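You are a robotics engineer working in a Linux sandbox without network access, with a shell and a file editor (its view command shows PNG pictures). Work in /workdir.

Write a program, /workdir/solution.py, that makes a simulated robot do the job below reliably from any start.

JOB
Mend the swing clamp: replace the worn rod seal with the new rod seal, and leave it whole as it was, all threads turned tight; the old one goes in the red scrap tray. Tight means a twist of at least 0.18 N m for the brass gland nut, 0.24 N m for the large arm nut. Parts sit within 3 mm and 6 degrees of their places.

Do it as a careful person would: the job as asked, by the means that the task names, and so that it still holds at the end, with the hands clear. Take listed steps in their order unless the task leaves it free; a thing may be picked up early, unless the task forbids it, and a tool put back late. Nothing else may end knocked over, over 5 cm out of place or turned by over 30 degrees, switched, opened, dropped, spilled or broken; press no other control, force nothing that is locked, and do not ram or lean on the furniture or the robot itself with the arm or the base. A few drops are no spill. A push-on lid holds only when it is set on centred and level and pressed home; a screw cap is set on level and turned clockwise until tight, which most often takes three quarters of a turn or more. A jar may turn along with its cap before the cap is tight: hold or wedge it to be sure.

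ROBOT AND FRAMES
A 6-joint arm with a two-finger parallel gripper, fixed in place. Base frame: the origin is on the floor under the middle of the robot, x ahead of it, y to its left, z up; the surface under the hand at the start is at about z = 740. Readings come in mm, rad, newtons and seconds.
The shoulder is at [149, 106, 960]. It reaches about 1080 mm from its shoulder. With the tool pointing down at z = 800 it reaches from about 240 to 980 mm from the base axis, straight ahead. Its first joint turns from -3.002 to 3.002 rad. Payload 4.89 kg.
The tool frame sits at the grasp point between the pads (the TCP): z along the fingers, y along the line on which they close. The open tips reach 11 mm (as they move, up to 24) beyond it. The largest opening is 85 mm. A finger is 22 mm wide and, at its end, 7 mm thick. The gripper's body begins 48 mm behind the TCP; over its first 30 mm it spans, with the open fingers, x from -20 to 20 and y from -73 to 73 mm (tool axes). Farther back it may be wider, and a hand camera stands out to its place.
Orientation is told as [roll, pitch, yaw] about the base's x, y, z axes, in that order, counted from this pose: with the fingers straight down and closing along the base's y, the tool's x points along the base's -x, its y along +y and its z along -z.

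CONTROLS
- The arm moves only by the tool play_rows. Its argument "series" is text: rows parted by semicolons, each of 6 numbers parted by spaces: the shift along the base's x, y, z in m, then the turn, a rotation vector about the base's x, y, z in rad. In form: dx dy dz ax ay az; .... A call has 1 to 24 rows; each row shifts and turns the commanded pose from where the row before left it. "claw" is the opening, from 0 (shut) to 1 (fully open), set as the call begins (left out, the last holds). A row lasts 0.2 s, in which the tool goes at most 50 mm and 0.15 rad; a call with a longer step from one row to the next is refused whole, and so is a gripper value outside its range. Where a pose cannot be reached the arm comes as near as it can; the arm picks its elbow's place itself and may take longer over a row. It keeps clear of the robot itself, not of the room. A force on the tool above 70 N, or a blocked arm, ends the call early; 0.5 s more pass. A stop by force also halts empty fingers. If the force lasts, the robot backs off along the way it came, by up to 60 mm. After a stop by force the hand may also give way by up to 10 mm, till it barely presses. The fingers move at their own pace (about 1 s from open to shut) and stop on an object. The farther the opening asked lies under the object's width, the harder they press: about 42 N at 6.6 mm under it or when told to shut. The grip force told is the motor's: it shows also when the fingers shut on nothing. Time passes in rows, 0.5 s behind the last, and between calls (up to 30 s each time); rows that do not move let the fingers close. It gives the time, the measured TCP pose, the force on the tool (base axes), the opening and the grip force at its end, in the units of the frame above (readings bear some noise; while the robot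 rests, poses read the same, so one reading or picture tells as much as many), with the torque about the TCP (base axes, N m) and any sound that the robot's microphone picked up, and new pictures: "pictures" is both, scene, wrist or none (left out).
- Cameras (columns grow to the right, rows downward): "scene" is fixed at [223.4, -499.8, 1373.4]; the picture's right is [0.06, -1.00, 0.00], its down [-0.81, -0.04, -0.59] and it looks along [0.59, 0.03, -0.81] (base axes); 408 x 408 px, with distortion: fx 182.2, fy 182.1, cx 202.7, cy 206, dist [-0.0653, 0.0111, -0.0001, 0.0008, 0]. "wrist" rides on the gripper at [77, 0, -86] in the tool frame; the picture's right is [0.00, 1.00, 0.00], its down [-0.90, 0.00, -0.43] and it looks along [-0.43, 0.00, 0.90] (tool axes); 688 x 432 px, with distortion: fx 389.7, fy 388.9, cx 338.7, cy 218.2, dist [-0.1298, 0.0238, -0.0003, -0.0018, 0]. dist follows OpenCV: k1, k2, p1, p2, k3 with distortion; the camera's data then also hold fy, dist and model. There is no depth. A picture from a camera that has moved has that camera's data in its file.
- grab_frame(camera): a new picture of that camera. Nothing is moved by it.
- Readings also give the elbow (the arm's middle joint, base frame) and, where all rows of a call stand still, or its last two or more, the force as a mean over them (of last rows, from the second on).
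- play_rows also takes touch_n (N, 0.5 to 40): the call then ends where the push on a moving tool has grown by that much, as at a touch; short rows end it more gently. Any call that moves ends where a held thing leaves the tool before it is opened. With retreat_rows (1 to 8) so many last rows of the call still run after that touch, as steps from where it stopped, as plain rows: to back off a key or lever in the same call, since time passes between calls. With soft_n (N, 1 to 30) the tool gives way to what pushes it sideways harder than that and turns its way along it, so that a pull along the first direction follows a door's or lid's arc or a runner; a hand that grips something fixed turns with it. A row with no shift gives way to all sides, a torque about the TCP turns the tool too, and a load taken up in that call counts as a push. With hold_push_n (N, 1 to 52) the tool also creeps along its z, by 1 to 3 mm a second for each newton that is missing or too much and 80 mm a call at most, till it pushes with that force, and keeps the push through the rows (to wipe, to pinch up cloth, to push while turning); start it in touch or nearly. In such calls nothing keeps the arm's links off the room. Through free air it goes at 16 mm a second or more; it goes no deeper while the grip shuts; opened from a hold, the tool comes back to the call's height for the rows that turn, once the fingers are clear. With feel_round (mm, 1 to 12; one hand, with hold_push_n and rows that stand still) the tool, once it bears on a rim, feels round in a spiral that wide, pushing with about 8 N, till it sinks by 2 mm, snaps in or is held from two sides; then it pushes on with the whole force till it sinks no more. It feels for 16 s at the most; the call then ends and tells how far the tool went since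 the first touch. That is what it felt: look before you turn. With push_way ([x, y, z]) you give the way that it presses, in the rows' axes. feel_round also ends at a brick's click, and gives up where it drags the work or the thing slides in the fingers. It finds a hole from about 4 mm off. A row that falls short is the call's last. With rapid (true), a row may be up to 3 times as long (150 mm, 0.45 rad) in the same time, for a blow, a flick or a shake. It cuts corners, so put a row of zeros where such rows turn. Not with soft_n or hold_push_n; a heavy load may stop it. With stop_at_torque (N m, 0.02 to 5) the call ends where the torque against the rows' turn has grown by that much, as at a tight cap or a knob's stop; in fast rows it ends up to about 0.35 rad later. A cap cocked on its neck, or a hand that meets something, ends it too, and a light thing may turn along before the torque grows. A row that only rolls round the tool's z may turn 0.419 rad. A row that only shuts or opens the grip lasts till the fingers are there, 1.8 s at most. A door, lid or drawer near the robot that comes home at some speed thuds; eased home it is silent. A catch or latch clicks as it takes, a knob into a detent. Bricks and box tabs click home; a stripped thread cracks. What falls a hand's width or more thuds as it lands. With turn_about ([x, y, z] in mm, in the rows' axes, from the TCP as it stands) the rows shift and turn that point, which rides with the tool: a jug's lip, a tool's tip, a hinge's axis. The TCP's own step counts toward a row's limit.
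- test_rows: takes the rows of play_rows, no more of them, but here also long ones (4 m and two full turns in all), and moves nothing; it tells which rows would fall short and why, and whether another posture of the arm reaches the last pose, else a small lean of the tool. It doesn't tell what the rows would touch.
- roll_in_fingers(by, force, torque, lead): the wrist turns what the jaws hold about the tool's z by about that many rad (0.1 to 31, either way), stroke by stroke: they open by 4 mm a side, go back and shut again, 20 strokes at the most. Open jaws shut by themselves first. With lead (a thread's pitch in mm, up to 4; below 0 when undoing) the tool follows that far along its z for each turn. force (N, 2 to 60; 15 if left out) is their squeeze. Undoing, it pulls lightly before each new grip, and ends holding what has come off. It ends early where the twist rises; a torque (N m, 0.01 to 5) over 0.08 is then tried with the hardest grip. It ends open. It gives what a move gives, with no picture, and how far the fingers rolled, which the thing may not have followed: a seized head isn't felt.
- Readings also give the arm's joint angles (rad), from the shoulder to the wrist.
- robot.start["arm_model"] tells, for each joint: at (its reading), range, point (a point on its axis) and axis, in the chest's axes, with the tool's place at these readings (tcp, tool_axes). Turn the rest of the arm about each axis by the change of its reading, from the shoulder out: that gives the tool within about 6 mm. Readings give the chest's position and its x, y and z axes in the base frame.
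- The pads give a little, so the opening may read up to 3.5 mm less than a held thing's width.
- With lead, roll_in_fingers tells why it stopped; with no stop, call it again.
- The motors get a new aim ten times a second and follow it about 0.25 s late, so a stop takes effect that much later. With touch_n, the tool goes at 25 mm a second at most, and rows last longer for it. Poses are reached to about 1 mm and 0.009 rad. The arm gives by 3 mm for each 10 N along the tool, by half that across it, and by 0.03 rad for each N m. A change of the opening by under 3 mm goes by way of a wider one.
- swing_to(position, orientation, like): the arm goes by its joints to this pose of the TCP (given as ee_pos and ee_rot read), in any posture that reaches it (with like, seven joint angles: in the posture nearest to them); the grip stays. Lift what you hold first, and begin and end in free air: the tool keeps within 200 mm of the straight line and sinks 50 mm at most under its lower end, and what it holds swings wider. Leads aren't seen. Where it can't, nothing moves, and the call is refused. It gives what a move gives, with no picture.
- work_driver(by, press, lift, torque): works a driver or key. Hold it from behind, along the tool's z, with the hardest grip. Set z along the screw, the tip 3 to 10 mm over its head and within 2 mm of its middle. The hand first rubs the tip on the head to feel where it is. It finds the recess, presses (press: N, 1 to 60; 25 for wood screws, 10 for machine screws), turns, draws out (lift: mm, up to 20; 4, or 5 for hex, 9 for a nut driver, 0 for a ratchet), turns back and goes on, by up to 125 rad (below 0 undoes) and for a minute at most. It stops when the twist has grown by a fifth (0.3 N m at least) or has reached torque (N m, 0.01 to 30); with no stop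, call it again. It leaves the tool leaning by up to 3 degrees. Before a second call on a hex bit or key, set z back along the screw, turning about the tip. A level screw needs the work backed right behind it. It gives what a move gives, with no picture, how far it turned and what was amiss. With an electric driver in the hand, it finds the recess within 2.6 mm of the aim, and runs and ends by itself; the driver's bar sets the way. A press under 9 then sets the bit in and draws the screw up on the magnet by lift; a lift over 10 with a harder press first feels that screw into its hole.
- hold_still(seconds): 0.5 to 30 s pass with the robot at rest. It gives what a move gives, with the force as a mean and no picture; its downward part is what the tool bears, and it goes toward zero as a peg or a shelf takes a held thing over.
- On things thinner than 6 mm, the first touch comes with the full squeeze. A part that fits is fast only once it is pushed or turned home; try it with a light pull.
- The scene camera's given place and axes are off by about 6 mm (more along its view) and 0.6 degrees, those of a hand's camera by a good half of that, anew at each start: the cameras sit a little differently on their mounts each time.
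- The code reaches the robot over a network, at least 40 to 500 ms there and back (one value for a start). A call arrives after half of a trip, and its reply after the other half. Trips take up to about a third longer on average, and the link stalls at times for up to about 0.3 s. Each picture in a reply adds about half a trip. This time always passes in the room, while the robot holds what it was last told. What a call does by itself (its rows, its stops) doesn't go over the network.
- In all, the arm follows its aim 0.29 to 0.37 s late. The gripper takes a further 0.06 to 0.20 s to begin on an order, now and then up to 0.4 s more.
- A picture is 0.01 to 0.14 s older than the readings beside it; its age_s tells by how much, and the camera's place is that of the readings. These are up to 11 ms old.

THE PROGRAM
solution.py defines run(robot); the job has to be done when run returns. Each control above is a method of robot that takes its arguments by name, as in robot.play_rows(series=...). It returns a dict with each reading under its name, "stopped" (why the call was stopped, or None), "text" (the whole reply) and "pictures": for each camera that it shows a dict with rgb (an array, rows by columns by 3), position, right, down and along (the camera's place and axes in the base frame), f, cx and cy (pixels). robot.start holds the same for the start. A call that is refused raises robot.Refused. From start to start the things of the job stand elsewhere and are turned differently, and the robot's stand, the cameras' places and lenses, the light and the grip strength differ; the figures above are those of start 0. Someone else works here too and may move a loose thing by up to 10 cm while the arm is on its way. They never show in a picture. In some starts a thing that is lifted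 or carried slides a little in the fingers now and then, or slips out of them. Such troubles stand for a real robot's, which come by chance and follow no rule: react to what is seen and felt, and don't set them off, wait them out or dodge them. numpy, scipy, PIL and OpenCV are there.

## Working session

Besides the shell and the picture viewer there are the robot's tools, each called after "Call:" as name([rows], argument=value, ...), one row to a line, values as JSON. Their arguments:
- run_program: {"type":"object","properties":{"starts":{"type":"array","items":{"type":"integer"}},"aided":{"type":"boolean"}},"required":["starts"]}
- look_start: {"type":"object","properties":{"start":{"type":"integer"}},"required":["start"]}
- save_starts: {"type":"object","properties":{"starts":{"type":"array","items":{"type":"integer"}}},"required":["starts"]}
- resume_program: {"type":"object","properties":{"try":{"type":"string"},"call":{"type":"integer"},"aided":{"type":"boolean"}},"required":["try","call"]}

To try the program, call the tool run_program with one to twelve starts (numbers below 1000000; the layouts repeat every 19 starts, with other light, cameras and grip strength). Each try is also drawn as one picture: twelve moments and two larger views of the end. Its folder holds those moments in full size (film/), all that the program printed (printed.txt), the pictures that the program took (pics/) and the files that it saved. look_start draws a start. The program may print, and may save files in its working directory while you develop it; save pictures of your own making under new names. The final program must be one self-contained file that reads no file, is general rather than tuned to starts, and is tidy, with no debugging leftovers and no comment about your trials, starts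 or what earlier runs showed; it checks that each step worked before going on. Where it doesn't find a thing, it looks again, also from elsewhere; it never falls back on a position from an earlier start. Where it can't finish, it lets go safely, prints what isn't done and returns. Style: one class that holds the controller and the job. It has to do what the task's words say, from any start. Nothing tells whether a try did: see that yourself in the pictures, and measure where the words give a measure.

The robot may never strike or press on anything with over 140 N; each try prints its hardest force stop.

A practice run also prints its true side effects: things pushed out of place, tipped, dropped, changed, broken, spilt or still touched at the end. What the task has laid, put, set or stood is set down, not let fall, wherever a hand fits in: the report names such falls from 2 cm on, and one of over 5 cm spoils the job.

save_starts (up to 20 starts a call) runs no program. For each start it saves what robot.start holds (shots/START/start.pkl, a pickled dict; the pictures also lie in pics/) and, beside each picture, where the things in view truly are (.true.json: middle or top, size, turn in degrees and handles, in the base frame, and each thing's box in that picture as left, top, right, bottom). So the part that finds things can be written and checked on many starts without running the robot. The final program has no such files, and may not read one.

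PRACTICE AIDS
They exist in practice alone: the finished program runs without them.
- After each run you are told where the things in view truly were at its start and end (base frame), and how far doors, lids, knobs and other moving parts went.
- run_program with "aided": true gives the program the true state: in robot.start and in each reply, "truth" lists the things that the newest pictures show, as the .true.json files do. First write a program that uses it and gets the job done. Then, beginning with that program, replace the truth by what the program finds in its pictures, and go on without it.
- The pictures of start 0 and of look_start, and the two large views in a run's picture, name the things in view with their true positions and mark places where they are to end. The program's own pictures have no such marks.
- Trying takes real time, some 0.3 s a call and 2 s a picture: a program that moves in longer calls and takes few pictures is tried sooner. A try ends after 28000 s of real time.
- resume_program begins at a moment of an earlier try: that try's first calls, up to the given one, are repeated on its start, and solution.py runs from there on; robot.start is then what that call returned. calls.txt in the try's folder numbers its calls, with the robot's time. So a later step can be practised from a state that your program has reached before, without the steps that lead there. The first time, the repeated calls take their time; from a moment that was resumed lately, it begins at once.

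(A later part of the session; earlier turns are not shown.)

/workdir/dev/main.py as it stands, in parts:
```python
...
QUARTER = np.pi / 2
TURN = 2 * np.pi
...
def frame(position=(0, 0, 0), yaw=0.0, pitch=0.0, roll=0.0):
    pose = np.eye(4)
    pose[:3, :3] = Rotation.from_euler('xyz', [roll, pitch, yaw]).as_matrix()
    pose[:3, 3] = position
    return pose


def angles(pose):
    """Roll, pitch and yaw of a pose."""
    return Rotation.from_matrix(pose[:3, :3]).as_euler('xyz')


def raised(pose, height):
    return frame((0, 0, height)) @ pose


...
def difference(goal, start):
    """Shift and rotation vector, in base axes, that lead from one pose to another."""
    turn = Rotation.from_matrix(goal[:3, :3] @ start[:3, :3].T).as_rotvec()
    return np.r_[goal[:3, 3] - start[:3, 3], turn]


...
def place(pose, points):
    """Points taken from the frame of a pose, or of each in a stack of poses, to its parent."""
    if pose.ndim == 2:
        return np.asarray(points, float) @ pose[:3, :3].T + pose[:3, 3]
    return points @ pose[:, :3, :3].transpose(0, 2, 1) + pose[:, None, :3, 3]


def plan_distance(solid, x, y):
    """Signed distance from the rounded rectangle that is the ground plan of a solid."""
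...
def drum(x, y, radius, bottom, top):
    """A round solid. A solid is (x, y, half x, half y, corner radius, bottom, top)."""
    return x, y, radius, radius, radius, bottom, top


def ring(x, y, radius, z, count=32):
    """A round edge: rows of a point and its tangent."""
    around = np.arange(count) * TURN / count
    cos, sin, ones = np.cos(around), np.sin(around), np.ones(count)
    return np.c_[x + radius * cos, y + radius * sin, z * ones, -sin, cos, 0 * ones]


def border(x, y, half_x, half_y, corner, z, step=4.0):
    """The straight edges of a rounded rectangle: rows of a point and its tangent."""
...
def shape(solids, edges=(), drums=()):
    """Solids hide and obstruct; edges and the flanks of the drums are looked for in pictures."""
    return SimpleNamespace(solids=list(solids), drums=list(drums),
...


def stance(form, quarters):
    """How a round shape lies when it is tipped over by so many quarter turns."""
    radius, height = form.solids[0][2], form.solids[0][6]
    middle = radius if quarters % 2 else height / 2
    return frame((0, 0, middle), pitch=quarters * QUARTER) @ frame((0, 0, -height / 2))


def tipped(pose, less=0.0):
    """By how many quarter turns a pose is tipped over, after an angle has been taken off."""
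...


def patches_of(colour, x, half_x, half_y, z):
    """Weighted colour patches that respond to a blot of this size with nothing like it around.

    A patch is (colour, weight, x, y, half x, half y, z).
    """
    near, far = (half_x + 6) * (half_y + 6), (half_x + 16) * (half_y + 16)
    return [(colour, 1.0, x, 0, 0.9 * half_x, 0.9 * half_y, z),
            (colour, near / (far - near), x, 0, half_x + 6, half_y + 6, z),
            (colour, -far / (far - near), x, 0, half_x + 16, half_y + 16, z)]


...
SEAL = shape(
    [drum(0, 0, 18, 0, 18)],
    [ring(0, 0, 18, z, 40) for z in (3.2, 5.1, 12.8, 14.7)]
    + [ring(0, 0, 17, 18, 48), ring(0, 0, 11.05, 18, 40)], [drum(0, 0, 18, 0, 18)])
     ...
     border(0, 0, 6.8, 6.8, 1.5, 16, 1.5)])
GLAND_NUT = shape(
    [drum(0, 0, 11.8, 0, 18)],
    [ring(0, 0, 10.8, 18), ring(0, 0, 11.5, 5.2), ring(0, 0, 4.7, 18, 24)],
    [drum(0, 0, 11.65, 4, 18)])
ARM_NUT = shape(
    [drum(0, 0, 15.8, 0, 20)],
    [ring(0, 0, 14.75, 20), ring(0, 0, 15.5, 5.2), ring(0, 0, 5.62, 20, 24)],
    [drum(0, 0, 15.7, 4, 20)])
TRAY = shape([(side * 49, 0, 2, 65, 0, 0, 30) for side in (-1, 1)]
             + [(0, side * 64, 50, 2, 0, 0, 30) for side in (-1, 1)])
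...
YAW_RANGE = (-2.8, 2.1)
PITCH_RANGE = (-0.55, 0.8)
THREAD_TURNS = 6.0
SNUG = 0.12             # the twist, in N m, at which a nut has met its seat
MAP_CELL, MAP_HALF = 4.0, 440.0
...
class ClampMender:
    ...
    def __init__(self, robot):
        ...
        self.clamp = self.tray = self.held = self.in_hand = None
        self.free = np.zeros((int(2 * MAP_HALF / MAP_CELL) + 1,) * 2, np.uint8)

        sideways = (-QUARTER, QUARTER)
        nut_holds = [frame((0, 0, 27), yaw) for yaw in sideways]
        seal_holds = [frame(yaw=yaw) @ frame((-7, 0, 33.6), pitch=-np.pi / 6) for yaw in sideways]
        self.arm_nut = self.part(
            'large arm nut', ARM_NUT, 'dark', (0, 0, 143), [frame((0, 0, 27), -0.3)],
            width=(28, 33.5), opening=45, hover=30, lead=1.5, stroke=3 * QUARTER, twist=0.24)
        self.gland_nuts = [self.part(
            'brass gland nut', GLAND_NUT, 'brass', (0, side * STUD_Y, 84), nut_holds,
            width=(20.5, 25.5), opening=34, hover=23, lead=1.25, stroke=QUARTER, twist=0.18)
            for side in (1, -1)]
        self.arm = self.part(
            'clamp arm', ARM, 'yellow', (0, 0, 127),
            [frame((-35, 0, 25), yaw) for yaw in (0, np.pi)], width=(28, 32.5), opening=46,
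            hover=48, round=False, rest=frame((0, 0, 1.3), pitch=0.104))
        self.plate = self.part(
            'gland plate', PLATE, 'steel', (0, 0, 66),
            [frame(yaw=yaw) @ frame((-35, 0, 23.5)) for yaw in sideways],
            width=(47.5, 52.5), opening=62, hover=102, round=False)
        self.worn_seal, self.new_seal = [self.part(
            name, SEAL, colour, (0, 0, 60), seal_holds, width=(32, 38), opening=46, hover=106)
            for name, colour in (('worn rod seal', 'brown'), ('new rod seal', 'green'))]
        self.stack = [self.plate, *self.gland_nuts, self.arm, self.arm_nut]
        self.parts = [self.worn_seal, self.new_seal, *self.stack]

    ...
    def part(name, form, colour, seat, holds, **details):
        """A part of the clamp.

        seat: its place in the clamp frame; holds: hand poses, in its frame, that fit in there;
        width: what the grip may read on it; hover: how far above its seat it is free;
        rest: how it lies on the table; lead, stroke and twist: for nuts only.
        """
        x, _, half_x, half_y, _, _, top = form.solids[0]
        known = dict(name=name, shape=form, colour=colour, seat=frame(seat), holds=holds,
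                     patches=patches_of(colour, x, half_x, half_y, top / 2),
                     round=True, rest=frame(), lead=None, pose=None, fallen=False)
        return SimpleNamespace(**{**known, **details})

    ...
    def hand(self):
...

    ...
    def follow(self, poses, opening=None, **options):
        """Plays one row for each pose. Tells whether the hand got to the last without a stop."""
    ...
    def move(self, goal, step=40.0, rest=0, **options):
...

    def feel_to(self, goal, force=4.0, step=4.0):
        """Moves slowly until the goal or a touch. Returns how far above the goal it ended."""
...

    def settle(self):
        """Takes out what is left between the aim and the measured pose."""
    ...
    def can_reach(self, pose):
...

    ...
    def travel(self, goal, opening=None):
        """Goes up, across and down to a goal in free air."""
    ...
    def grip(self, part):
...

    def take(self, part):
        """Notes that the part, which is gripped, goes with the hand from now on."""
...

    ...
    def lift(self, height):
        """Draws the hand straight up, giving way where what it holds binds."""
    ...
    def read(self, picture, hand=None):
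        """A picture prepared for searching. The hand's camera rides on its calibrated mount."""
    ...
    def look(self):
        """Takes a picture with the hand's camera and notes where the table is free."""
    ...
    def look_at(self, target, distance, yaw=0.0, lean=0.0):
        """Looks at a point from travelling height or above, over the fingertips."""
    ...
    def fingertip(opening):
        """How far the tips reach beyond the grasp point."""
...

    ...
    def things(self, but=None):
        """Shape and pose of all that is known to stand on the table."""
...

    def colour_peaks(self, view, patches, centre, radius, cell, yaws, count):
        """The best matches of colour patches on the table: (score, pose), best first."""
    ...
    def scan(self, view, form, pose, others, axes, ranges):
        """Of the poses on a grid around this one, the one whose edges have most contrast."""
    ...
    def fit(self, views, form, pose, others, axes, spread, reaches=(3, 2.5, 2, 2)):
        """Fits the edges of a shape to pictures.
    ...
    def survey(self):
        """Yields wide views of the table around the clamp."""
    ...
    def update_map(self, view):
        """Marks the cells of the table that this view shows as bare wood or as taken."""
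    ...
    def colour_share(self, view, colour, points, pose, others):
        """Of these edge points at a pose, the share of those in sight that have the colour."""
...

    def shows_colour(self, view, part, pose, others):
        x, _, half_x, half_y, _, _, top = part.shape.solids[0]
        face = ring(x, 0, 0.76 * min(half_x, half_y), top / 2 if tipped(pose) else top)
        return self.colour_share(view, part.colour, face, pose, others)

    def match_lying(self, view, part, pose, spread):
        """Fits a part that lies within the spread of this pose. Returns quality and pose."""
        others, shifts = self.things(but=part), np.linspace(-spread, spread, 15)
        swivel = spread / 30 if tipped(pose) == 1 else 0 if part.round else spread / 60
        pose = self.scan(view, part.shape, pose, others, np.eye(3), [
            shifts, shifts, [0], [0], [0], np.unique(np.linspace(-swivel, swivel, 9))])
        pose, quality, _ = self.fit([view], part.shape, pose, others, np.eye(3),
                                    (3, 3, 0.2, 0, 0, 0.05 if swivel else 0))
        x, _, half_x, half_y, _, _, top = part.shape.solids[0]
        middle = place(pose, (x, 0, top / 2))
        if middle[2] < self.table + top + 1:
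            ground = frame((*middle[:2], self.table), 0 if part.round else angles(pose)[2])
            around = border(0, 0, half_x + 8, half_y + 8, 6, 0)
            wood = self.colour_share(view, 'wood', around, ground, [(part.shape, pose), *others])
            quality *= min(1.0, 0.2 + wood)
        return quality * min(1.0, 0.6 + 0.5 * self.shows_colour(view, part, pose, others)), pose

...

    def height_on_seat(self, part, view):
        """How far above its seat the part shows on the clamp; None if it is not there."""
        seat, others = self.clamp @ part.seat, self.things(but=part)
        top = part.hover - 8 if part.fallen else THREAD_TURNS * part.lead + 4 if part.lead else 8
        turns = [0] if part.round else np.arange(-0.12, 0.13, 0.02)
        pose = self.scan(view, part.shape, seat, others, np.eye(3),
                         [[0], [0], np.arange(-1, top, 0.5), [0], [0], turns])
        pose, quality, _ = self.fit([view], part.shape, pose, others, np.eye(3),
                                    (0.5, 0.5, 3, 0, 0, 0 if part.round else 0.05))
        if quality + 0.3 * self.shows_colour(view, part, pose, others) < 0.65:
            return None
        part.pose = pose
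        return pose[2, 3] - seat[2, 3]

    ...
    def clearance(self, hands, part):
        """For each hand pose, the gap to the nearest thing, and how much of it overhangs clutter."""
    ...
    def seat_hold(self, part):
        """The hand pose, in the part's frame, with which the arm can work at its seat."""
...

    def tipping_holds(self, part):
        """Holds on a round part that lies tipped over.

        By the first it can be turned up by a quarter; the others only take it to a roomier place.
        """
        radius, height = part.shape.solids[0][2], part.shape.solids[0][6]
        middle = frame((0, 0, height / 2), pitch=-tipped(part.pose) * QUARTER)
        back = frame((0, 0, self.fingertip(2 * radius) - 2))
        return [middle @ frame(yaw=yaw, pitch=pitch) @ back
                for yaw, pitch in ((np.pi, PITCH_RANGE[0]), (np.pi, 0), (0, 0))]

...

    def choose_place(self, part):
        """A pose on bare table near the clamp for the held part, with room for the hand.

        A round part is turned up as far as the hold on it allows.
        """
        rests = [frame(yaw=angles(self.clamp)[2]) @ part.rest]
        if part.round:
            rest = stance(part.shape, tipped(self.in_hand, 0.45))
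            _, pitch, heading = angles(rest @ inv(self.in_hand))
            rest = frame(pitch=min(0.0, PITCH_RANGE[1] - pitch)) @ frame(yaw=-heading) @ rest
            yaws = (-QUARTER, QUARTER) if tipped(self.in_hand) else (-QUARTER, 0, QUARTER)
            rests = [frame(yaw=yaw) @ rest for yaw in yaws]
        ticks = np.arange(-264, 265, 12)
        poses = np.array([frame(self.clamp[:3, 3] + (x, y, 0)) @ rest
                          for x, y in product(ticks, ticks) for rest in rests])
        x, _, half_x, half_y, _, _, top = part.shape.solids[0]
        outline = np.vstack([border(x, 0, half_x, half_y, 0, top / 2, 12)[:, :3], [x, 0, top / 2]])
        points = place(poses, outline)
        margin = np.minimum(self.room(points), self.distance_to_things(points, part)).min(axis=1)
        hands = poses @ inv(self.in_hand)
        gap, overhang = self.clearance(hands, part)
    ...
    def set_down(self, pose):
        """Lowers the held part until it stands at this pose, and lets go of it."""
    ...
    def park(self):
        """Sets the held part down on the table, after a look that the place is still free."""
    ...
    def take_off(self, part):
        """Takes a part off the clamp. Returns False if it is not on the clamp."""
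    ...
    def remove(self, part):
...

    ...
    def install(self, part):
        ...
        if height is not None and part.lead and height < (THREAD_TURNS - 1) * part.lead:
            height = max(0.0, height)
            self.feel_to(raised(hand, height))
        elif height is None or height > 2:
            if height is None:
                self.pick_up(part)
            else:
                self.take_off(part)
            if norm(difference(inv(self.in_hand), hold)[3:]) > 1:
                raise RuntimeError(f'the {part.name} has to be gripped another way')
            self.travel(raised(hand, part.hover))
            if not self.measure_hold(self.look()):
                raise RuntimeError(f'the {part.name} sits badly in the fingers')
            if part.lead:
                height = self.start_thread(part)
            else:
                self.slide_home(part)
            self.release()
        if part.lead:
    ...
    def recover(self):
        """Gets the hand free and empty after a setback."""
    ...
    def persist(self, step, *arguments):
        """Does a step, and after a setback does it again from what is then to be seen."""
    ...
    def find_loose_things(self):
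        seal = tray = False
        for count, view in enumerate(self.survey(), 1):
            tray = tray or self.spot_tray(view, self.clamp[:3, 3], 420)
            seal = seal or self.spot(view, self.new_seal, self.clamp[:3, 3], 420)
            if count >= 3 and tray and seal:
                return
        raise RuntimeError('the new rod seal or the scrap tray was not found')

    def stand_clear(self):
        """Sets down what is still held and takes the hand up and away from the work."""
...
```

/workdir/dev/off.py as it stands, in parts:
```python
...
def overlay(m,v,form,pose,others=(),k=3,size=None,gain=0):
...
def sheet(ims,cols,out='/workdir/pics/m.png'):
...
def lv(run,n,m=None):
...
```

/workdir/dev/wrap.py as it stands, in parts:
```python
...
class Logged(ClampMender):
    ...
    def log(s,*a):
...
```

```bash
cd /workdir; cp dev/main.py dev/main_v3.py; python3 - <<'E'
p='dev/main.py'; s=open(p).read()
def rep(a,b):
    global s
    assert s.count(a)==1,(s.count(a),a); s=s.replace(a,b)
def between(a,b,new):
    global s
    i=s.index(a); j=s.index(b,i); s=s[:i]+new+s[j:]
between("def stance(","def patches_of",'''def stance(form, tilt):
    """How a round shape that is tipped by this angle touches the ground below its middle."""
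    lowest = min(z * np.cos(tilt) - solid[2] * abs(np.sin(tilt))
                 for solid in form.solids for z in solid[5:])
    return frame((-form.solids[0][6] / 2 * np.sin(tilt), 0, -lowest), pitch=tilt)


def tilt_of(pose):
    return np.arccos(np.clip(pose[2, 2], -1, 1))


''')
between("GLAND_NUT = shape(","TRAY = shape",'''GLAND_NUT = shape(
    [drum(0, 0, 11.8, 5, 18), drum(0, 0, 7, 0, 5)],
    [ring(0, 0, 10.8, 18), ring(0, 0, 11.5, 5.2), ring(0, 0, 4.7, 18, 24),
     ring(0, 0, 7, 0, 24), ring(0, 0, 4.7, 0, 24)], [drum(0, 0, 11.65, 4, 18)])
ARM_NUT = shape(
    [drum(0, 0, 15.8, 5, 20), drum(0, 0, 10, 0, 5)],
    [ring(0, 0, 14.75, 20), ring(0, 0, 15.5, 5.2), ring(0, 0, 5.62, 20, 24),
     ring(0, 0, 10, 0, 24), ring(0, 0, 5.62, 0, 24)], [drum(0, 0, 15.7, 4, 20)])
''')
rep("""            width=(28, 33.5), opening=45, hover=30, lead=1.5, stroke=3 * QUARTER, twist=0.24)""",
"""            width=(28, 33.5), opening=45, hover=30, tilts=(0.87, QUARTER, np.pi),
            lead=1.5, stroke=3 * QUARTER, twist=0.24)""")
rep("""            width=(20.5, 25.5), opening=34, hover=23, lead=1.25, stroke=QUARTER, twist=0.18)
            for side in (1, -1)]""","""            width=(20.5, 25.5), opening=34, hover=23, tilts=(1.01, QUARTER, np.pi),
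            lead=1.25, stroke=QUARTER, twist=0.18) for side in (1, -1)]""")
rep("""            name, SEAL, colour, (0, 0, 60), seal_holds, width=(32, 38), opening=46, hover=106)
            for name, colour in (('worn rod seal', 'brown'), ('new rod seal', 'green'))]""",
"""            name, SEAL, colour, (0, 0, 60), seal_holds,
            width=(32, 38), opening=46, hover=106, tilts=(QUARTER,))
            for name, colour in (('worn rod seal', 'brown'), ('new rod seal', 'green'))]""")
rep("""        rest: how it lies on the table; lead, stroke and twist: for nuts only.
""","""        rest: how it lies on the table; tilts: at which a round part may lie after a fall;
        lead, stroke and twist: for nuts only.
""")
rep("top / 2 if tipped(pose) else top)","top if tilt_of(pose) < TIPPED else top / 2)")
rep("""PITCH_RANGE = (-0.55, 0.8)
""","""PITCH_RANGE = (-0.55, 0.8)
TIPPED = 0.5            # a part that leans by more than this does not stand upright
""")
between("    def match_lying(","    def height_on_seat",'''    def match_lying(self, views, part, pose, spread):
        """Fits a part that lies within the spread of this pose. Returns quality and pose."""
        view, others, shifts = views[0], self.things(but=part), np.linspace(-spread, spread, 15)
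        swivel = spread / 60 if not part.round else spread / 25 * (abs(pose[2, 2]) < 0.9)
        pose = self.scan(view, part.shape, pose, others, np.eye(3), [
            shifts, shifts, [0], [0], [0], np.unique(np.linspace(-swivel, swivel, 9))])
        pose, quality, _ = self.fit(views, part.shape, pose, others, np.eye(3),
                                    (3, 3, 0.2, 0, 0, 0.05 if swivel else 0))
        if place(pose, part.shape.edges[:, :3])[:, 2].min() < self.table + 7:
            x, _, half_x, half_y, _, _, top = part.shape.solids[0]
            ground = frame((*place(pose, (x, 0, top / 2))[:2], self.table),
                           0 if part.round else angles(pose)[2])
            around = border(0, 0, half_x + 8, half_y + 8, 6, 0)
            wood = self.colour_share(view, 'wood', around, ground, [(part.shape, pose), *others])
            quality *= min(1.0, 0.2 + wood + 0.3 * part.fallen)
        return quality * min(1.0, 0.6 + 0.5 * self.shows_colour(view, part, pose, others)), pose

    def ways_to_lie(self, view, part, peak):
        """The poses that a part may have whose colour shows at this place on the table.

        One that has fallen may lie on something higher along the line of sight, or tipped over.
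        """
        places, rests = [peak], [part.rest]
        x, _, _, _, _, _, top = part.shape.solids[0]
        if not part.round:
            rests.append(frame((2 * x, 0, 0), np.pi) @ part.rest)
        elif part.fallen:
            rests += [frame(yaw=yaw) @ stance(part.shape, tilt) for tilt in part.tilts
                      for yaw in np.arange(12 if tilt < np.pi else 1) * TURN / 12]
        ray = view.camera[:3, 3] - place(peak, (x, 0, top / 2))
        for form, pose in self.things(but=part) if part.fallen else []:
            for solid in form.solids:
                shift = ray * (pose[2, 3] + solid[6] - self.table) / ray[2]
                middle = place(inv(pose) @ frame(shift) @ peak, (x, 0, 0))
                if min(solid[2:4]) > 12 and plan_distance(solid, *middle[:2]) < 0:
                    places.append(frame(shift) @ peak)
        return [at @ rest for at in places for rest in rests]

    def spot(self, views, part, centre, radius):
        """Looks in views of one place for a loose part; of two alike, for the nearer."""
        yaws = [0] if part.round else np.arange(0, np.pi, np.pi / 18)
        twins = [other.pose for other in self.parts
                 if other is not part and other.name == part.name and other.pose is not None]
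        found = []
        for score, peak in self.colour_peaks(views[0], part.patches, centre, radius, 2.0, yaws, 4):
            for guess in self.ways_to_lie(views[0], part, peak) if score > 0.25 else []:
                quality, pose = self.match_lying(views, part, guess, 7)
                rank = quality - norm(pose[:2, 3] - centre[:2]) / 600 * part.round
                if part.pose is not None and not part.round:
                    rank += 0.02 * pose[:3, 0] @ part.pose[:3, 0]
                if quality > 0.52 and all(norm((pose - twin)[:2, 3]) > 15 for twin in twins):
                    found.append((rank, pose))
        if found:
            part.pose = max(found, key=lambda match: match[0])[1]
        return bool(found)

    def locate(self, part):
        """Finds a loose part: where it was last known to be, else all around the clamp."""
        last = (self.clamp if part.pose is None else part.pose)[:3, 3].copy()
        last[2] = self.table
        seen = (self.spot([self.look_at(last, 300)], part, last, 150)
                or any(self.spot([view], part, last, 450) for view in self.survey()))
        if seen and part.fallen:
            last = part.pose[:3, 3]
            views = [self.look_at(last, 200, yaw, 0.25) for yaw in (0, -1.3, 1.3)]
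            seen = self.spot(views, part, last, 50)
        if not seen:
            part.fallen = True
            raise RuntimeError(f'the {part.name} was not found')

''')
rep("seal = seal or self.spot(view, self.new_seal","seal = seal or self.spot([view], self.new_seal")
between("    def tipping_holds(","    def choose_place",'''    @classmethod
    def makeshift_holds(cls, part):
        """Holds that serve to turn a round part up or to take it to a roomier place, best first."""
        radius, height = part.shape.solids[0][2], part.shape.solids[0][6]
        middle = frame((0, 0, height / 2), pitch=-tilt_of(part.pose))
        back = frame((0, 0, cls.fingertip(2 * radius) - 2))
        lean = -PITCH_RANGE[0]
        return [middle @ frame(yaw=yaw, pitch=pitch) @ back for yaw, pitch in (
            (np.pi, -lean), (0, lean), (np.pi, 0), (0, 0), (np.pi, lean), (0, -lean))]

    def choose_grip(self, part):
        """The pose that a loose part is taken to have, and the hold for picking it up."""
        holds = [self.seat_hold(part)] if tilt_of(part.pose) < TIPPED else []
        holds += self.makeshift_holds(part) if part.round else part.holds
        yaws = np.arange(24 if part.round and abs(part.pose[2, 2]) > 0.9 else 1) * TURN / 24
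        options = [(part.pose @ frame(yaw=yaw), hold) for hold in holds for yaw in yaws]
        hands = np.array([pose @ hold for pose, hold in options])
        _, overhang = self.clearance(hands, part)
        gap = np.min([self.clearance(raised(hands, z), part)[0] for z in range(0, 140, 10)], axis=0)
        cost = 0.03 * overhang - np.minimum(gap, 15) + [abs(angles(hand)[2]) for hand in hands]
        cost += 15 * np.sqrt(np.arange(len(options)) // len(yaws))
        for index in np.argsort(cost):
            if gap[index] > 0 and self.can_reach(raised(hands[index], 45)):
                return options[index]
        raise RuntimeError(f'there is no room to grip the {part.name}')

    def grasp(self, part):
        """Grips a part that has just been seen, after a close look, and lifts it."""
        pose, hold = self.choose_grip(part)
        self.travel(raised(pose @ hold, 45), opening=part.opening + 6)
        quality, pose = self.match_lying([self.look()], part, pose, 4)
        if quality < 0.45:
            raise RuntimeError(f'the {part.name} is no longer where it was seen')
        part.pose, hand = pose, pose @ hold
        self.move(raised(hand, 25), rest=2)
        self.settle()
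        if self.feel_to(hand) > 3.5:
            raise RuntimeError(f'the fingers met something above the {part.name}')
        self.grip(part)
        self.take(part)
        self.lift(15)

    def pick_up(self, part):
        """Finds a loose part and lifts it, with new grips until it is held as its seat asks."""
        for _ in range(5):
            self.locate(part)
            self.grasp(part)
            if norm(difference(inv(self.in_hand), self.seat_hold(part))[3:]) < 0.3:
                part.fallen = False
                return
            self.park()
        raise RuntimeError(f'the {part.name} cannot be brought upright')

''')
between("            rest = stance(part.shape, tipped","        ticks = np.arange(-264",'''            lean = np.arctan2(self.in_hand[0, 2], self.in_hand[2, 2])
            pitch = np.clip(-lean, *PITCH_RANGE)
            rest = frame(pitch=pitch) @ self.in_hand
            rest[:3, 3] = stance(part.shape, pitch + lean)[:3, 3]
            yaws = (-QUARTER, QUARTER) if pitch > 0.2 else (-QUARTER, 0, QUARTER)
            rests = [frame(yaw=yaw) @ rest for yaw in yaws]
''')
rep("""            if norm(difference(inv(self.in_hand), hold)[3:]) > 1:
                raise RuntimeError(f'the {part.name} has to be gripped another way')
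""","")
open(p,'w').write(s)
E
cd dev; cat > foot.py <<'E'
from off import *
import main
# fit leaning nuts and look at the model
ims=[]
for run,ns,name,guess in (('025_start3',(26,27,28,29,30,31),'arm_nut',(655,-26,0.9)),('025_start4',(18,19,20,21,22,23),'brass',(675,-229,-0.5))):
    vs=[lv(run,n) for n in ns]; m=vs[0][0]; vs=[v for _,v in vs]
    part=m.arm_nut if name=='arm_nut' else m.gland_nuts[1]; part.fallen=True; part.pose=None
    t=time.time(); m.spot(vs[:3],part,np.array([*guess[:2],740]),50); print(time.time()-t)
    pose,q,_=m.fit(vs,part.shape,part.pose,m.things(part),np.eye(3),(1,1,1,.05,.05,.05))
    print(name,place(part.pose,(0,0,9)),part.pose[:3,2],'refit',place(pose,(0,0,9)),np.degrees(tilt_of(pose)),q)
    ims+=[overlay(m,v,part.shape,pose,m.things(part),size=280) for v in vs]
sheet(ims,6)
E
python3 foot.py
```

```text
1.7880022525787354
arm_nut [654.61 -27.24 754.13] [0.07 0.76 0.64] refit [654.68 -27.27 753.23] 50.825281162979465 0.7186311787072244
1.7629857063293457
brass [ 674.71 -228.93  751.99] [0.17 0.83 0.53] refit [ 674.9  -229.07  751.09] 58.71369560987375 0.7865748709122203
```

View /workdir/pics/m.png

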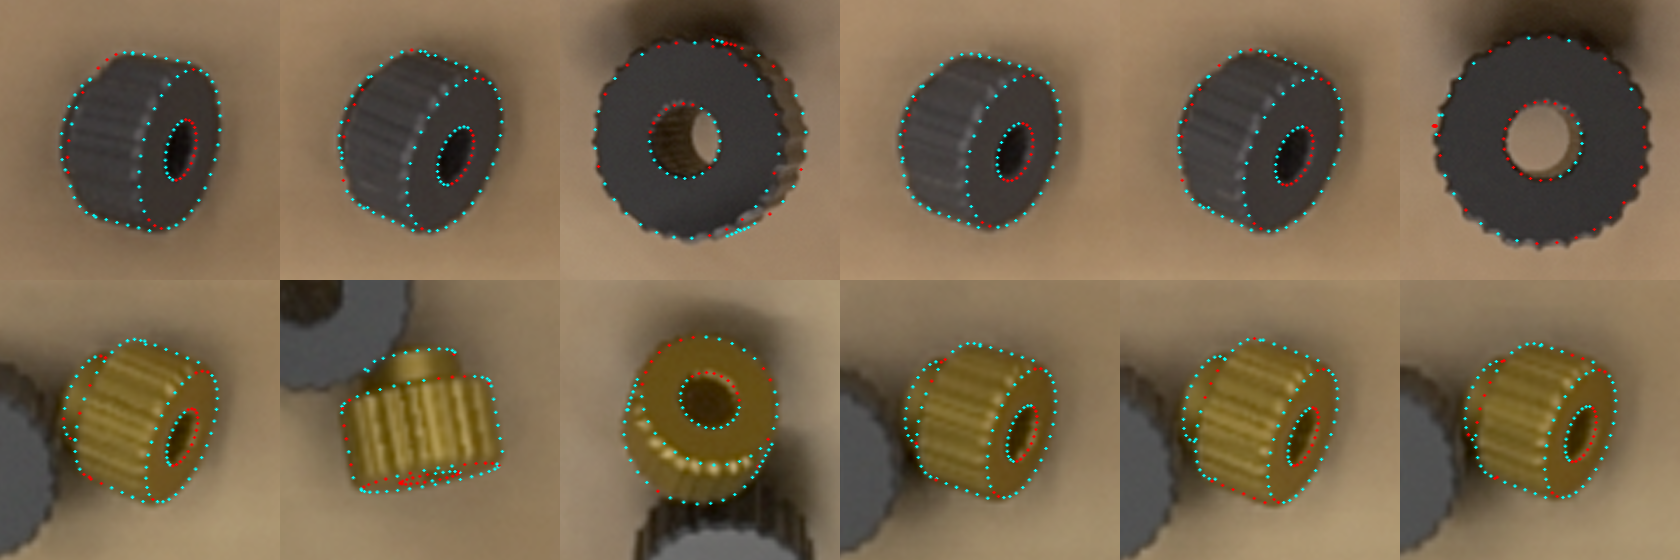

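```bash
cd /workdir/dev; python3 - <<'E'
p='main.py'; s=open(p).read()
a="(3, 3, 0.2, 0, 0, 0.05 if swivel else 0))"
assert a in s
s=s.replace(a,"(3, 3, 0.2 + part.fallen, 0, 0, 0.05 if swivel else 0))")
open(p,'w').write(s)
E
cat rehold.py; cat refit.py; cat respot.py
```

```text
from off import *
import main,glob
for run in sys.argv[1:]:
  for f in sorted(glob.glob('/workdir/runs/%s/v*.pkl'%run)):
    n=int(f[-7:-4]); d=pickle.load(open(f,'rb'))
    if not d['held']: continue
    m,v=lv(run,n); m.in_hand=m.in_hand.copy(); m.in_hand[1,3]=0; a=m.in_hand; qs=[]; of=m.fit
    def fit(*x,**k):
        r=of(*x,**k); qs.append(r[1]); return r
    m.fit=fit; t0=time.time()
    ok=m.measure_hold(v); p=v.hand@m.in_hand; e=''
    if v.truth:
        c=place(p,{'worn rod seal':(0,0,9),'new rod seal':(0,0,9),'gland plate':(0,0,9),'clamp arm':(-35,0,4.5),'brass gland nut':(0,0,9),'large arm nut':(0,0,10)}[m.held.name])
        t=min([t for t in v.truth if 'centre' in t],key=lambda t:norm(c-t['centre'])); e=(c-t['centre'])@v.hand[:3,:3]
    print(run,n,m.held.name[:9],ok,np.array(qs),difference(m.in_hand,a)[[0,1,2,4]]*[1,1,1,57.3],'truth err(hand axes)',e,'%.1fs'%(time.time()-t0))
from off import *
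import main
R=sys.argv[1]; ims=[]
for n,who,name,pose,q in fits(R):
    if name=='whole' or q==0: continue
    m,v=lv(R,n); form=getattr(main,name); oth=[(f,p) for f,p in m.things() if not(f is form and norm(p[:3,3]-pose[:3,3])<40)]
    part=min([p for p in m.parts if p.shape is form],key=lambda p:norm((m.clamp@p.seat-pose)[:3,3]))
    if who=='height_on_seat':
        seat=m.clamp@part.seat; top=THREAD_TURNS*part.lead+4 if part.lead else 8
        p=m.scan(v,form,seat,oth,np.eye(3),[[0],[0],np.arange(-1,top,.5),[0],[0],[0]]); p,q2,_=m.fit([v],form,p,oth,np.eye(3),(.5,.5,3,0,0,0 if part.round else .05))
    else: p,q2,_=m.fit([v],form,pose,oth,np.eye(3),(3,3,.2,0,0,0))
    print(n,who,name,'%.2f -> %.2f'%(q,q2),pose[:3,3],p[:3,3])
    ims.append(label(overlay(m,v,form,p,oth,size=320),'v%d %s q%.2f'%(n,who[:8],q2)))
sheet(ims,5,'/workdir/pics/m2.png')
from off import *
import main
R=sys.argv[1]
for n,who,name,pose,q in fits(R):
    if who!='match_lying' or q==0: continue
    m,v=lv(R,n); part=m.new_seal if n==8 else m.worn_seal
    q2,p=m.match_lying(v,part,pose,3); print(n,'%.2f -> %.2f'%(q,q2),p[:3,3])
for n in (30,36,42,22):
    m,v=lv(R,n); print(n,m.colour_peaks(v,TRAY_PATCHES,m.tray[:3,3],150,3.0,np.arange(-QUARTER, QUARTER, np.pi / 24), 1)[0])
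```

```bash
cd /workdir/dev; python3 rehold.py 023_start3 023_start4 021_start1 | grep nut | cut -c1-170; python3 refit.py 023_start4 | grep NUT | grep -v measure_hold | awk '$4>0.5' | cut -c1-150; python3 - <<'E'
from off import *
for ns in ((36,),(38,41,48),(39,),(37,)):
    vs=[lv('025_start3',n) for n in ns]; m=vs[0][0]; vs=[v for _,v in vs]; part=m.arm_nut; part.fallen=True; part.pose=None
    t=time.time(); ok=m.spot(vs,part,np.array([790,-120,740.]),150); print(ns,ok,part.pose[:3,3],part.pose[:3,2],time.time()-t)
m.can_reach=lambda p: YAW_RANGE[0]<=angles(p)[2]<=YAW_RANGE[1]
for n in (8,9,10): m.update_map(lv('025_start3',n)[1])
t=time.time(); pose,hold=m.choose_grip(part); print((pose@hold)[:3,3],angles(pose@hold),time.time()-t)
for part in (m.arm_nut,m.gland_nuts[0],m.new_seal):
  keep=part.pose
  for tilt in (0,)+part.tilts:
   for yaw in ((0,1.5,3) if 0<tilt<3 else (0,)):
    part.pose=frame((690,-150,m.table),yaw)@stance(part.shape,tilt)
    pose,hold=m.choose_grip(part); hand=pose@hold
    a=pose[:3,2]
    m.in_hand=inv(hand)@pose; m.held=part; part.pose=None
    p=m.choose_place(part); h=p@inv(m.in_hand)
    print(part.name[:5],'%.2f'%tilt,yaw,'axis',a,'hand',hand[:3,3],angles(hand),'-> part',p[:3,3],p[:3,2],'hand',h[:3,3],angles(h))
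  part.pose=keep
E
```

```text
11 height_on_seat ARM_NUT 0.89 -> 0.89 [ 840.11 -219.97  883.32] [ 840.11 -219.97  883.32]
16 height_on_seat GLAND_NUT 0.95 -> 0.95 [ 839.74 -265.86  824.  ] [ 839.74 -265.86  824.  ]
18 height_on_seat GLAND_NUT 0.94 -> 0.94 [ 840.06 -174.02  823.7 ] [ 840.06 -174.02  823.7 ]
33 match_lying GLAND_NUT 0.97 -> 0.96 [ 685.   -268.14  739.69] [ 685.06 -268.17  739.68]
33 match_lying GLAND_NUT 0.81 -> 0.81 [ 744.24 -352.25  739.71] [ 744.24 -352.25  739.71]
34 match_lying GLAND_NUT 0.75 -> 0.75 [ 744.44 -351.98  739.73] [ 744.43 -351.98  739.75]
36 height_on_seat GLAND_NUT 0.95 -> 0.95 [ 839.97 -174.11  823.63] [ 839.97 -174.11  823.63]
37 match_lying GLAND_NUT 0.89 -> 0.89 [ 684.96 -268.24  739.71] [ 684.96 -268.25  739.71]
37 match_lying GLAND_NUT 0.57 -> 0.57 [ 578.7 -129.2  739.7] [ 578.7  -129.21  739.7 ]
38 match_lying GLAND_NUT 0.73 -> 0.73 [ 685.33 -268.23  739.74] [ 685.32 -268.25  739.76]
40 height_on_seat GLAND_NUT 0.92 -> 0.92 [ 839.86 -266.17  823.29] [ 839.86 -266.17  823.29]
45 match_lying ARM_NUT 0.89 -> 0.89 [ 683.04 -172.17  739.72] [ 683.04 -172.17  739.73]
46 match_lying ARM_NUT 0.77 -> 0.77 [ 683.34 -171.91  739.74] [ 683.34 -171.91  739.76]
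48 height_on_seat ARM_NUT 0.88 -> 0.88 [ 839.89 -219.9   883.48] [ 839.89 -219.9   883.48]
(36,) True [ 795.9  -119.78  750.23] [0. 0. 1.] 5.241339683532715
(38, 41, 48) True [ 795.84 -120.02  749.95] [0. 0. 1.] 7.84526252746582
(39,) True [ 795.87 -119.87  750.23] [0. 0. 1.] 4.669734716415405
(37,) True [ 795.86 -120.25  749.93] [0. 0. 1.] 4.673584222793579
[ 787.94 -112.33  778.2 ] [ 0.   -0.55 -0.79] 0.10660433769226074
large 0.00 0 axis [0. 0. 1.] hand [ 690.   -150.    766.82] [ 0.    0.   -0.04] -> part [ 684.02 -122.09  739.82] [0. 0. 1.] hand [ 684.02 -122.09  766.82] [0. 0. 0.]
large 0.87 0 axis [0.76 0.   0.64] hand [ 690.   -150.    776.55] [0. 0. 0.] -> part [ 680.87 -170.09  742.97] [0.31 0.   0.95] hand [ 672.82 -170.09  770.73] [ 0.   -0.55  0.  ]
large 0.87 1.5 axis [0.05 0.76 0.64] hand [ 690.79 -138.83  773.39] [ 0.   -0.55 -1.64] -> part [ 672.02 -170.09  739.82] [-0. -0.  1.] hand [ 672.02 -176.83  770.16] [-0.    0.32 -1.57]
large 0.87 3 axis [-0.76  0.11  0.64] hand [ 678.91 -148.42  773.39] [ 0.   -0.55 -0.14] -> part [ 672.02 -170.09  739.82] [-0. -0.  1.] hand [ 672.02 -176.83  770.16] [ 0.    0.32 -1.57]
large 1.57 0 axis [1. 0. 0.] hand [ 690.   -150.    777.05] [0. 0. 0.] -> part [ 687.49 -170.09  750.68] [0.85 0.   0.52] hand [ 684.82 -170.09  774.17] [ 0.   -0.55  0.  ]
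large 1.57 1.5 axis [0.07 1.   0.  ] hand [ 690.79 -138.83  773.89] [ 0.   -0.55 -1.64] -> part [ 672.02 -155.9   742.01] [ 0.   -0.22  0.98] hand [ 672.02 -142.72  766.7 ] [0.   0.8  1.57]
large 1.57 3 axis [-0.99  0.14  0.  ] hand [ 678.91 -148.42  773.89] [ 0.   -0.55 -0.14] -> part [ 672.02 -155.9   742.01] [ 0.   -0.22  0.98] hand [ 672.02 -142.72  766.7 ] [0.   0.8  1.57]
large 3.14 0 axis [ 0.  0. -1.] hand [ 687.1  -160.82  768.09] [-0.   -0.55  1.31] -> part [ 672.02 -148.33  759.62] [-0.   -0.98 -0.22] hand [ 672.02 -142.72  772.36] [0.   0.8  1.57]
brass 0.00 0 axis [0. 0. 1.] hand [ 690.   -150.    766.82] [ 0.  0. -0.] -> part [ 684.02 -206.09  739.82] [0. 0. 1.] hand [ 684.02 -206.09  766.82] [ 0.  0. -0.]
brass 1.01 0 axis [0.85 0.   0.53] hand [ 690.   -150.    773.94] [0. 0. 0.] -> part [ 680.02 -170.09  742.93] [0.44 0.   0.9 ] hand [ 672.52 -170.09  769.75] [ 0.   -0.55  0.  ]
brass 1.01 1.5 axis [0.06 0.84 0.53] hand [ 690.81 -138.53  770.7 ] [ 0.   -0.55 -1.64] -> part [684.02 -86.09 739.82] [ 0. -0.  1.] hand [684.02 -76.32 768.53] [0.   0.46 1.57]
brass 1.01 3 axis [-0.84  0.12  0.53] hand [ 678.62 -148.38  770.7 ] [-0.   -0.55 -0.14] -> part [684.02 -86.09 739.82] [ 0. -0.  1.] hand [684.02 -76.32 768.53] [0.   0.46 1.57]
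brass 1.57 0 axis [1. 0. 0.] hand [ 690.   -150.    773.62] [0. 0. 0.] -> part [ 688.34 -170.09  747.27] [0.85 0.   0.52] hand [ 684.52 -170.09  770.73] [ 0.   -0.55  0.  ]
brass 1.57 1.5 axis [0.07 1.   0.  ] hand [ 690.81 -138.53  770.38] [ 0.   -0.55 -1.64] -> part [ 672.02 -156.12  741.35] [ 0.   -0.22  0.98] hand [ 672.02 -142.31  765.46] [0.   0.8  1.57]
brass 1.57 3 axis [-0.99  0.14  0.  ] hand [ 678.62 -148.38  770.38] [ 0.   -0.55 -0.14] -> part [ 672.02 -156.12  741.35] [ 0.   -0.22  0.98] hand [ 672.02 -142.31  765.46] [0.   0.8  1.57]
brass 3.14 0 axis [ 0.  0. -1.] hand [ 687.02 -161.11  767.58] [-0.   -0.55  1.31] -> part [ 672.02 -137.31  755.28] [-0.   -0.98 -0.22] hand [ 672.02 -130.31  768.63] [0.   0.8  1.57]
new r 0.00 0 axis [0. 0. 1.] hand [ 688.19 -143.24  773.42] [-0.   -0.52 -1.31] -> part [ 684.02 -170.09  739.82] [-0. -0.  1.] hand [ 677.02 -170.09  773.42] [ 0.   -0.52 -0.  ]
new r 1.57 0 axis [1. 0. 0.] hand [ 690.   -150.    778.92] [0. 0. 0.] -> part [ 676.34 -170.09  755.17] [0.85 0.   0.52] hand [ 672.99 -170.09  777.86] [ 0.   -0.55  0.  ]
new r 1.57 1.5 axis [0.07 1.   0.  ] hand [ 690.78 -139.    775.81] [ 0.   -0.55 -1.64] -> part [ 672.02 -156.12  743.76] [ 0.   -0.22  0.98] hand [ 672.02 -142.96  767.24] [0.   0.8  1.57]
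new r 1.57 3 axis [-0.99  0.14  0.  ] hand [ 679.08 -148.44  775.81] [ 0.   -0.55 -0.14] -> part [ 672.02 -156.12  743.76] [ 0.   -0.22  0.98] hand [ 672.02 -142.96  767.24] [0.   0.8  1.57]
```

```bash
cd /workdir/dev; python3 rehold.py 023_start3 023_start4 | grep -E "large|brass" | cut -c1-170; cd /workdir; cat > dev/wrap_drop.py <<'E'


class Dropper(Logged):
    def let_fall(s,label,hand,moving=None):
        """Deliberate drop, to test the recovery."""
        s.log('DROP',label,s.held.name)
        s.travel(hand)
        part=s.held; s.held=None
        if moving is not None: s.move(moving,opening=part.opening+10)
        else: s.follow([s.aim]*2,opening=part.opening+10)
        part.pose,part.fallen=s.hand@s.in_hand,True
        s.recover()
    def spot(s,views,part,*a):
        r=super().spot(views,part,*a); s.log('  SPOT v%d'%views[0].n,part.name,r,None if not r else (place(part.pose,(0,0,9)),part.pose[:3,2]),[(t['centre'],t['yaw'],t['tilt']) for t in views[0].truth or [] if t['name']==part.name]); return r
    def regain(s,part):
        try: s.persist(s.pick_up,part); return True
        except RuntimeError as e:
            s.log('FAILED',e); return False
    def tip_more(s,part):
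        s.log('DROP tip',part.name)
        part.fallen=True; s.locate(part)
        def cg(part):
            hold=s.makeshift_holds(part)[5]
            if abs(part.pose[2,2])<0.9: return part.pose,hold
            poses=[part.pose@frame(yaw=y) for y in np.arange(-1.5,1.6,0.5)]
            return poses[np.argmax(s.clearance([p@hold for p in poses],part)[0])],hold
        s.choose_grip=cg
        try: s.grasp(part)
        finally: del s.choose_grip
        at=s.choose_place(part)[:3,3]; at[2]=s.table
        lean=np.arctan2(s.in_hand[0,2],s.in_hand[2,2])%TURN
        rest=frame(pitch=0.85)@s.in_hand; rest[:3,3]=stance(part.shape,0.85+lean)[:3,3]
        poses=[frame(at,y)@rest for y in (-QUARTER,QUARTER)]
        gap=s.clearance([p@inv(s.in_hand) for p in poses],part)[0]; s.log('gap',gap)
        s.set_down(poses[np.argmax(gap)])
    def test(s,part,tips):
        c=s.clamp[:3,3]
        for n in tips:
            s.park()
            try:
                for _ in range(n): s.tip_more(part)
            except RuntimeError as e: s.log('tip failed',e)
            if not s.regain(part): return
        s.let_fall('on clamp',frame(c+(-50,-52,202),-QUARTER))
        if not s.regain(part): return
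        s.park()
    def mend(s):
        s.persist(s.find_clamp); s.persist(s.find_loose_things)
        if s.clamp[1,3]>-200:
            s.take_off(s.arm_nut); s.test(s.arm_nut,(1,2))
            s.recover(); s.pick_up(s.new_seal); s.test(s.new_seal,(1,))
        else:
            s.remove(s.arm_nut); s.remove(s.arm); s.take_off(s.gland_nuts[1]); s.test(s.gland_nuts[1],(1,2))
        s.stand_clear()
Logged=Dropper
E
cat dev/main.py dev/wrap.py dev/wrap_drop.py > solution.py; python3 -c "import solution"
```

```text
023_start3 12 large arm True [0.64 0.62 0.55] [-0.89  0.03 -0.68 -0.28] truth err(hand axes) [-0.47  0.35  0.92] 0.1s
023_start3 16 brass gla True [0.88 0.96 0.94] [-0.77  0.05 -2.47 -0.19] truth err(hand axes) [ 0.06 -0.29 -0.77] 0.1s
023_start3 18 brass gla True [0.91 0.89 0.91] [-0.16  0.01 -1.24  0.16] truth err(hand axes) [-0.82  0.07  0.96] 0.1s
023_start3 34 brass gla True [0.89 0.89 0.89] [0.14 0.03 0.11 0.06] truth err(hand axes) [-0.25 -0.28 -0.14] 0.1s
023_start3 38 brass gla True [0.95 0.92 0.9 ] [ 0.25 -0.02  0.14  0.01] truth err(hand axes) [ 0.08 -0.13 -0.39] 0.1s
023_start3 46 large arm True [0.66 0.72 0.66] [ 1.13  0.06 -0.83 -1.59] truth err(hand axes) [ 1.04 -0.3  -1.04] 0.1s
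023_start4 12 large arm True [0.62 0.67 0.62] [ 0.11  0.09 -2.54 -0.45] truth err(hand axes) [ 0.72 -0.23 -1.35] 0.1s
023_start4 13 large arm True [0.69 0.72 0.69] [-0.2   0.14  0.36 -0.13] truth err(hand axes) [ 1.09  0.24 -1.58] 0.1s
023_start4 17 brass gla True [0.29 0.91 0.85] [-2.15 -0.09 -3.26 -0.41] truth err(hand axes) [ 0.5   0.05 -0.25] 0.1s
023_start4 19 brass gla True [0.26 0.75 0.89] [-1.2  -0.13 -5.63 -0.02] truth err(hand axes) [ 0.32 -0.45 -1.24] 0.1s
023_start4 35 brass gla True [0.94 0.96 0.96] [ 0.75 -0.12 -0.45 -0.54] truth err(hand axes) [ 0.96  0.12 -0.83] 0.1s
023_start4 39 brass gla True [0.95 0.98 0.95] [ 0.27  0.03 -0.22 -0.6 ] truth err(hand axes) [ 0.39  0.39 -0.59] 0.1s
023_start4 47 large arm True [0.78 0.77 0.78] [ 0.07 -0.05 -0.12 -0.34] truth err(hand axes) [-0.18 -0.22 -0.18] 0.1s
```

Call:
run_program(starts=[3,4], aided=true)

```text
start 3: the program ran to its end; ended at 1070 s after 668 calls; force stops 0; side effects: none; picture: runs/026_start3/film.png
truly, at the start (base frame, mm): new rod seal middle [765.0, -367.0, 749.0], turned 164.0 degrees; gland plate middle [840.0, -170.0, 815.0], turned -90.0 degrees; clamp arm middle [805.0, -170.0, 871.0], turned -90.0 degrees; brass gland nut middle [840.0, -216.0, 833.0], turned -90.0 degrees; large arm nut middle [840.0, -170.0, 893.0], turned -90.0 degrees; scrap top [860.0, 70.0, 744.0], turned -90.0 degrees
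truly, at the end (base frame, mm): new rod seal middle [793.0, -156.0, 759.0], turned 165.0 degrees; gland plate middle [840.0, -170.0, 815.0], turned -90.0 degrees; clamp arm middle [805.0, -170.0, 871.0], turned -90.0 degrees; brass gland nut middle [840.0, -124.0, 833.0], turned -90.0 degrees; brass gland nut middle [840.0, -216.0, 833.0], turned -90.0 degrees; large arm nut middle [684.0, -218.0, 750.0], turned 35.0 degrees; scrap top [860.0, 70.0, 744.0], turned -90.0 degrees; red scrap tray middle [860.0, 70.0, 755.0], turned -90.0 degrees; leaflet middle [1068.0, -145.0, 873.0], turned -86.0 degrees
Setback: there is no room to grip the new rod seal.
Setback: there is no room to grip the new rod seal.
Setback: there is no room to grip the new rod seal.
Setback: there is no room to grip the new rod seal.
Setback: there is no room to grip the new rod seal.

start 4: the program ran to its end; ended at 1012 s after 629 calls; force stops 0; side effects: none; picture: runs/026_start4/film.png
truly, at the start (base frame, mm): new rod seal middle [672.0, -392.0, 749.0], turned -174.0 degrees; gland plate middle [840.0, -220.0, 815.0], turned -90.0 degrees; clamp arm middle [805.0, -220.0, 871.0], turned -90.0 degrees; scrap top [860.0, 20.0, 744.0], turned -90.0 degrees
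truly, at the end (base frame, mm): new rod seal middle [672.0, -392.0, 749.0], turned -174.0 degrees; gland plate middle [840.0, -220.0, 815.0], turned -90.0 degrees; clamp arm middle [709.0, -86.0, 748.0], turned -90.0 degrees; brass gland nut middle [840.0, -174.0, 833.0], turned -90.0 degrees; brass gland nut middle [684.0, -172.0, 749.0], turned -54.0 degrees; large arm nut middle [685.0, -256.0, 750.0], turned 158.0 degrees; scrap top [860.0, 20.0, 744.0], turned -90.0 degrees; red scrap tray middle [860.0, 20.0, 755.0], turned -90.0 degrees
```

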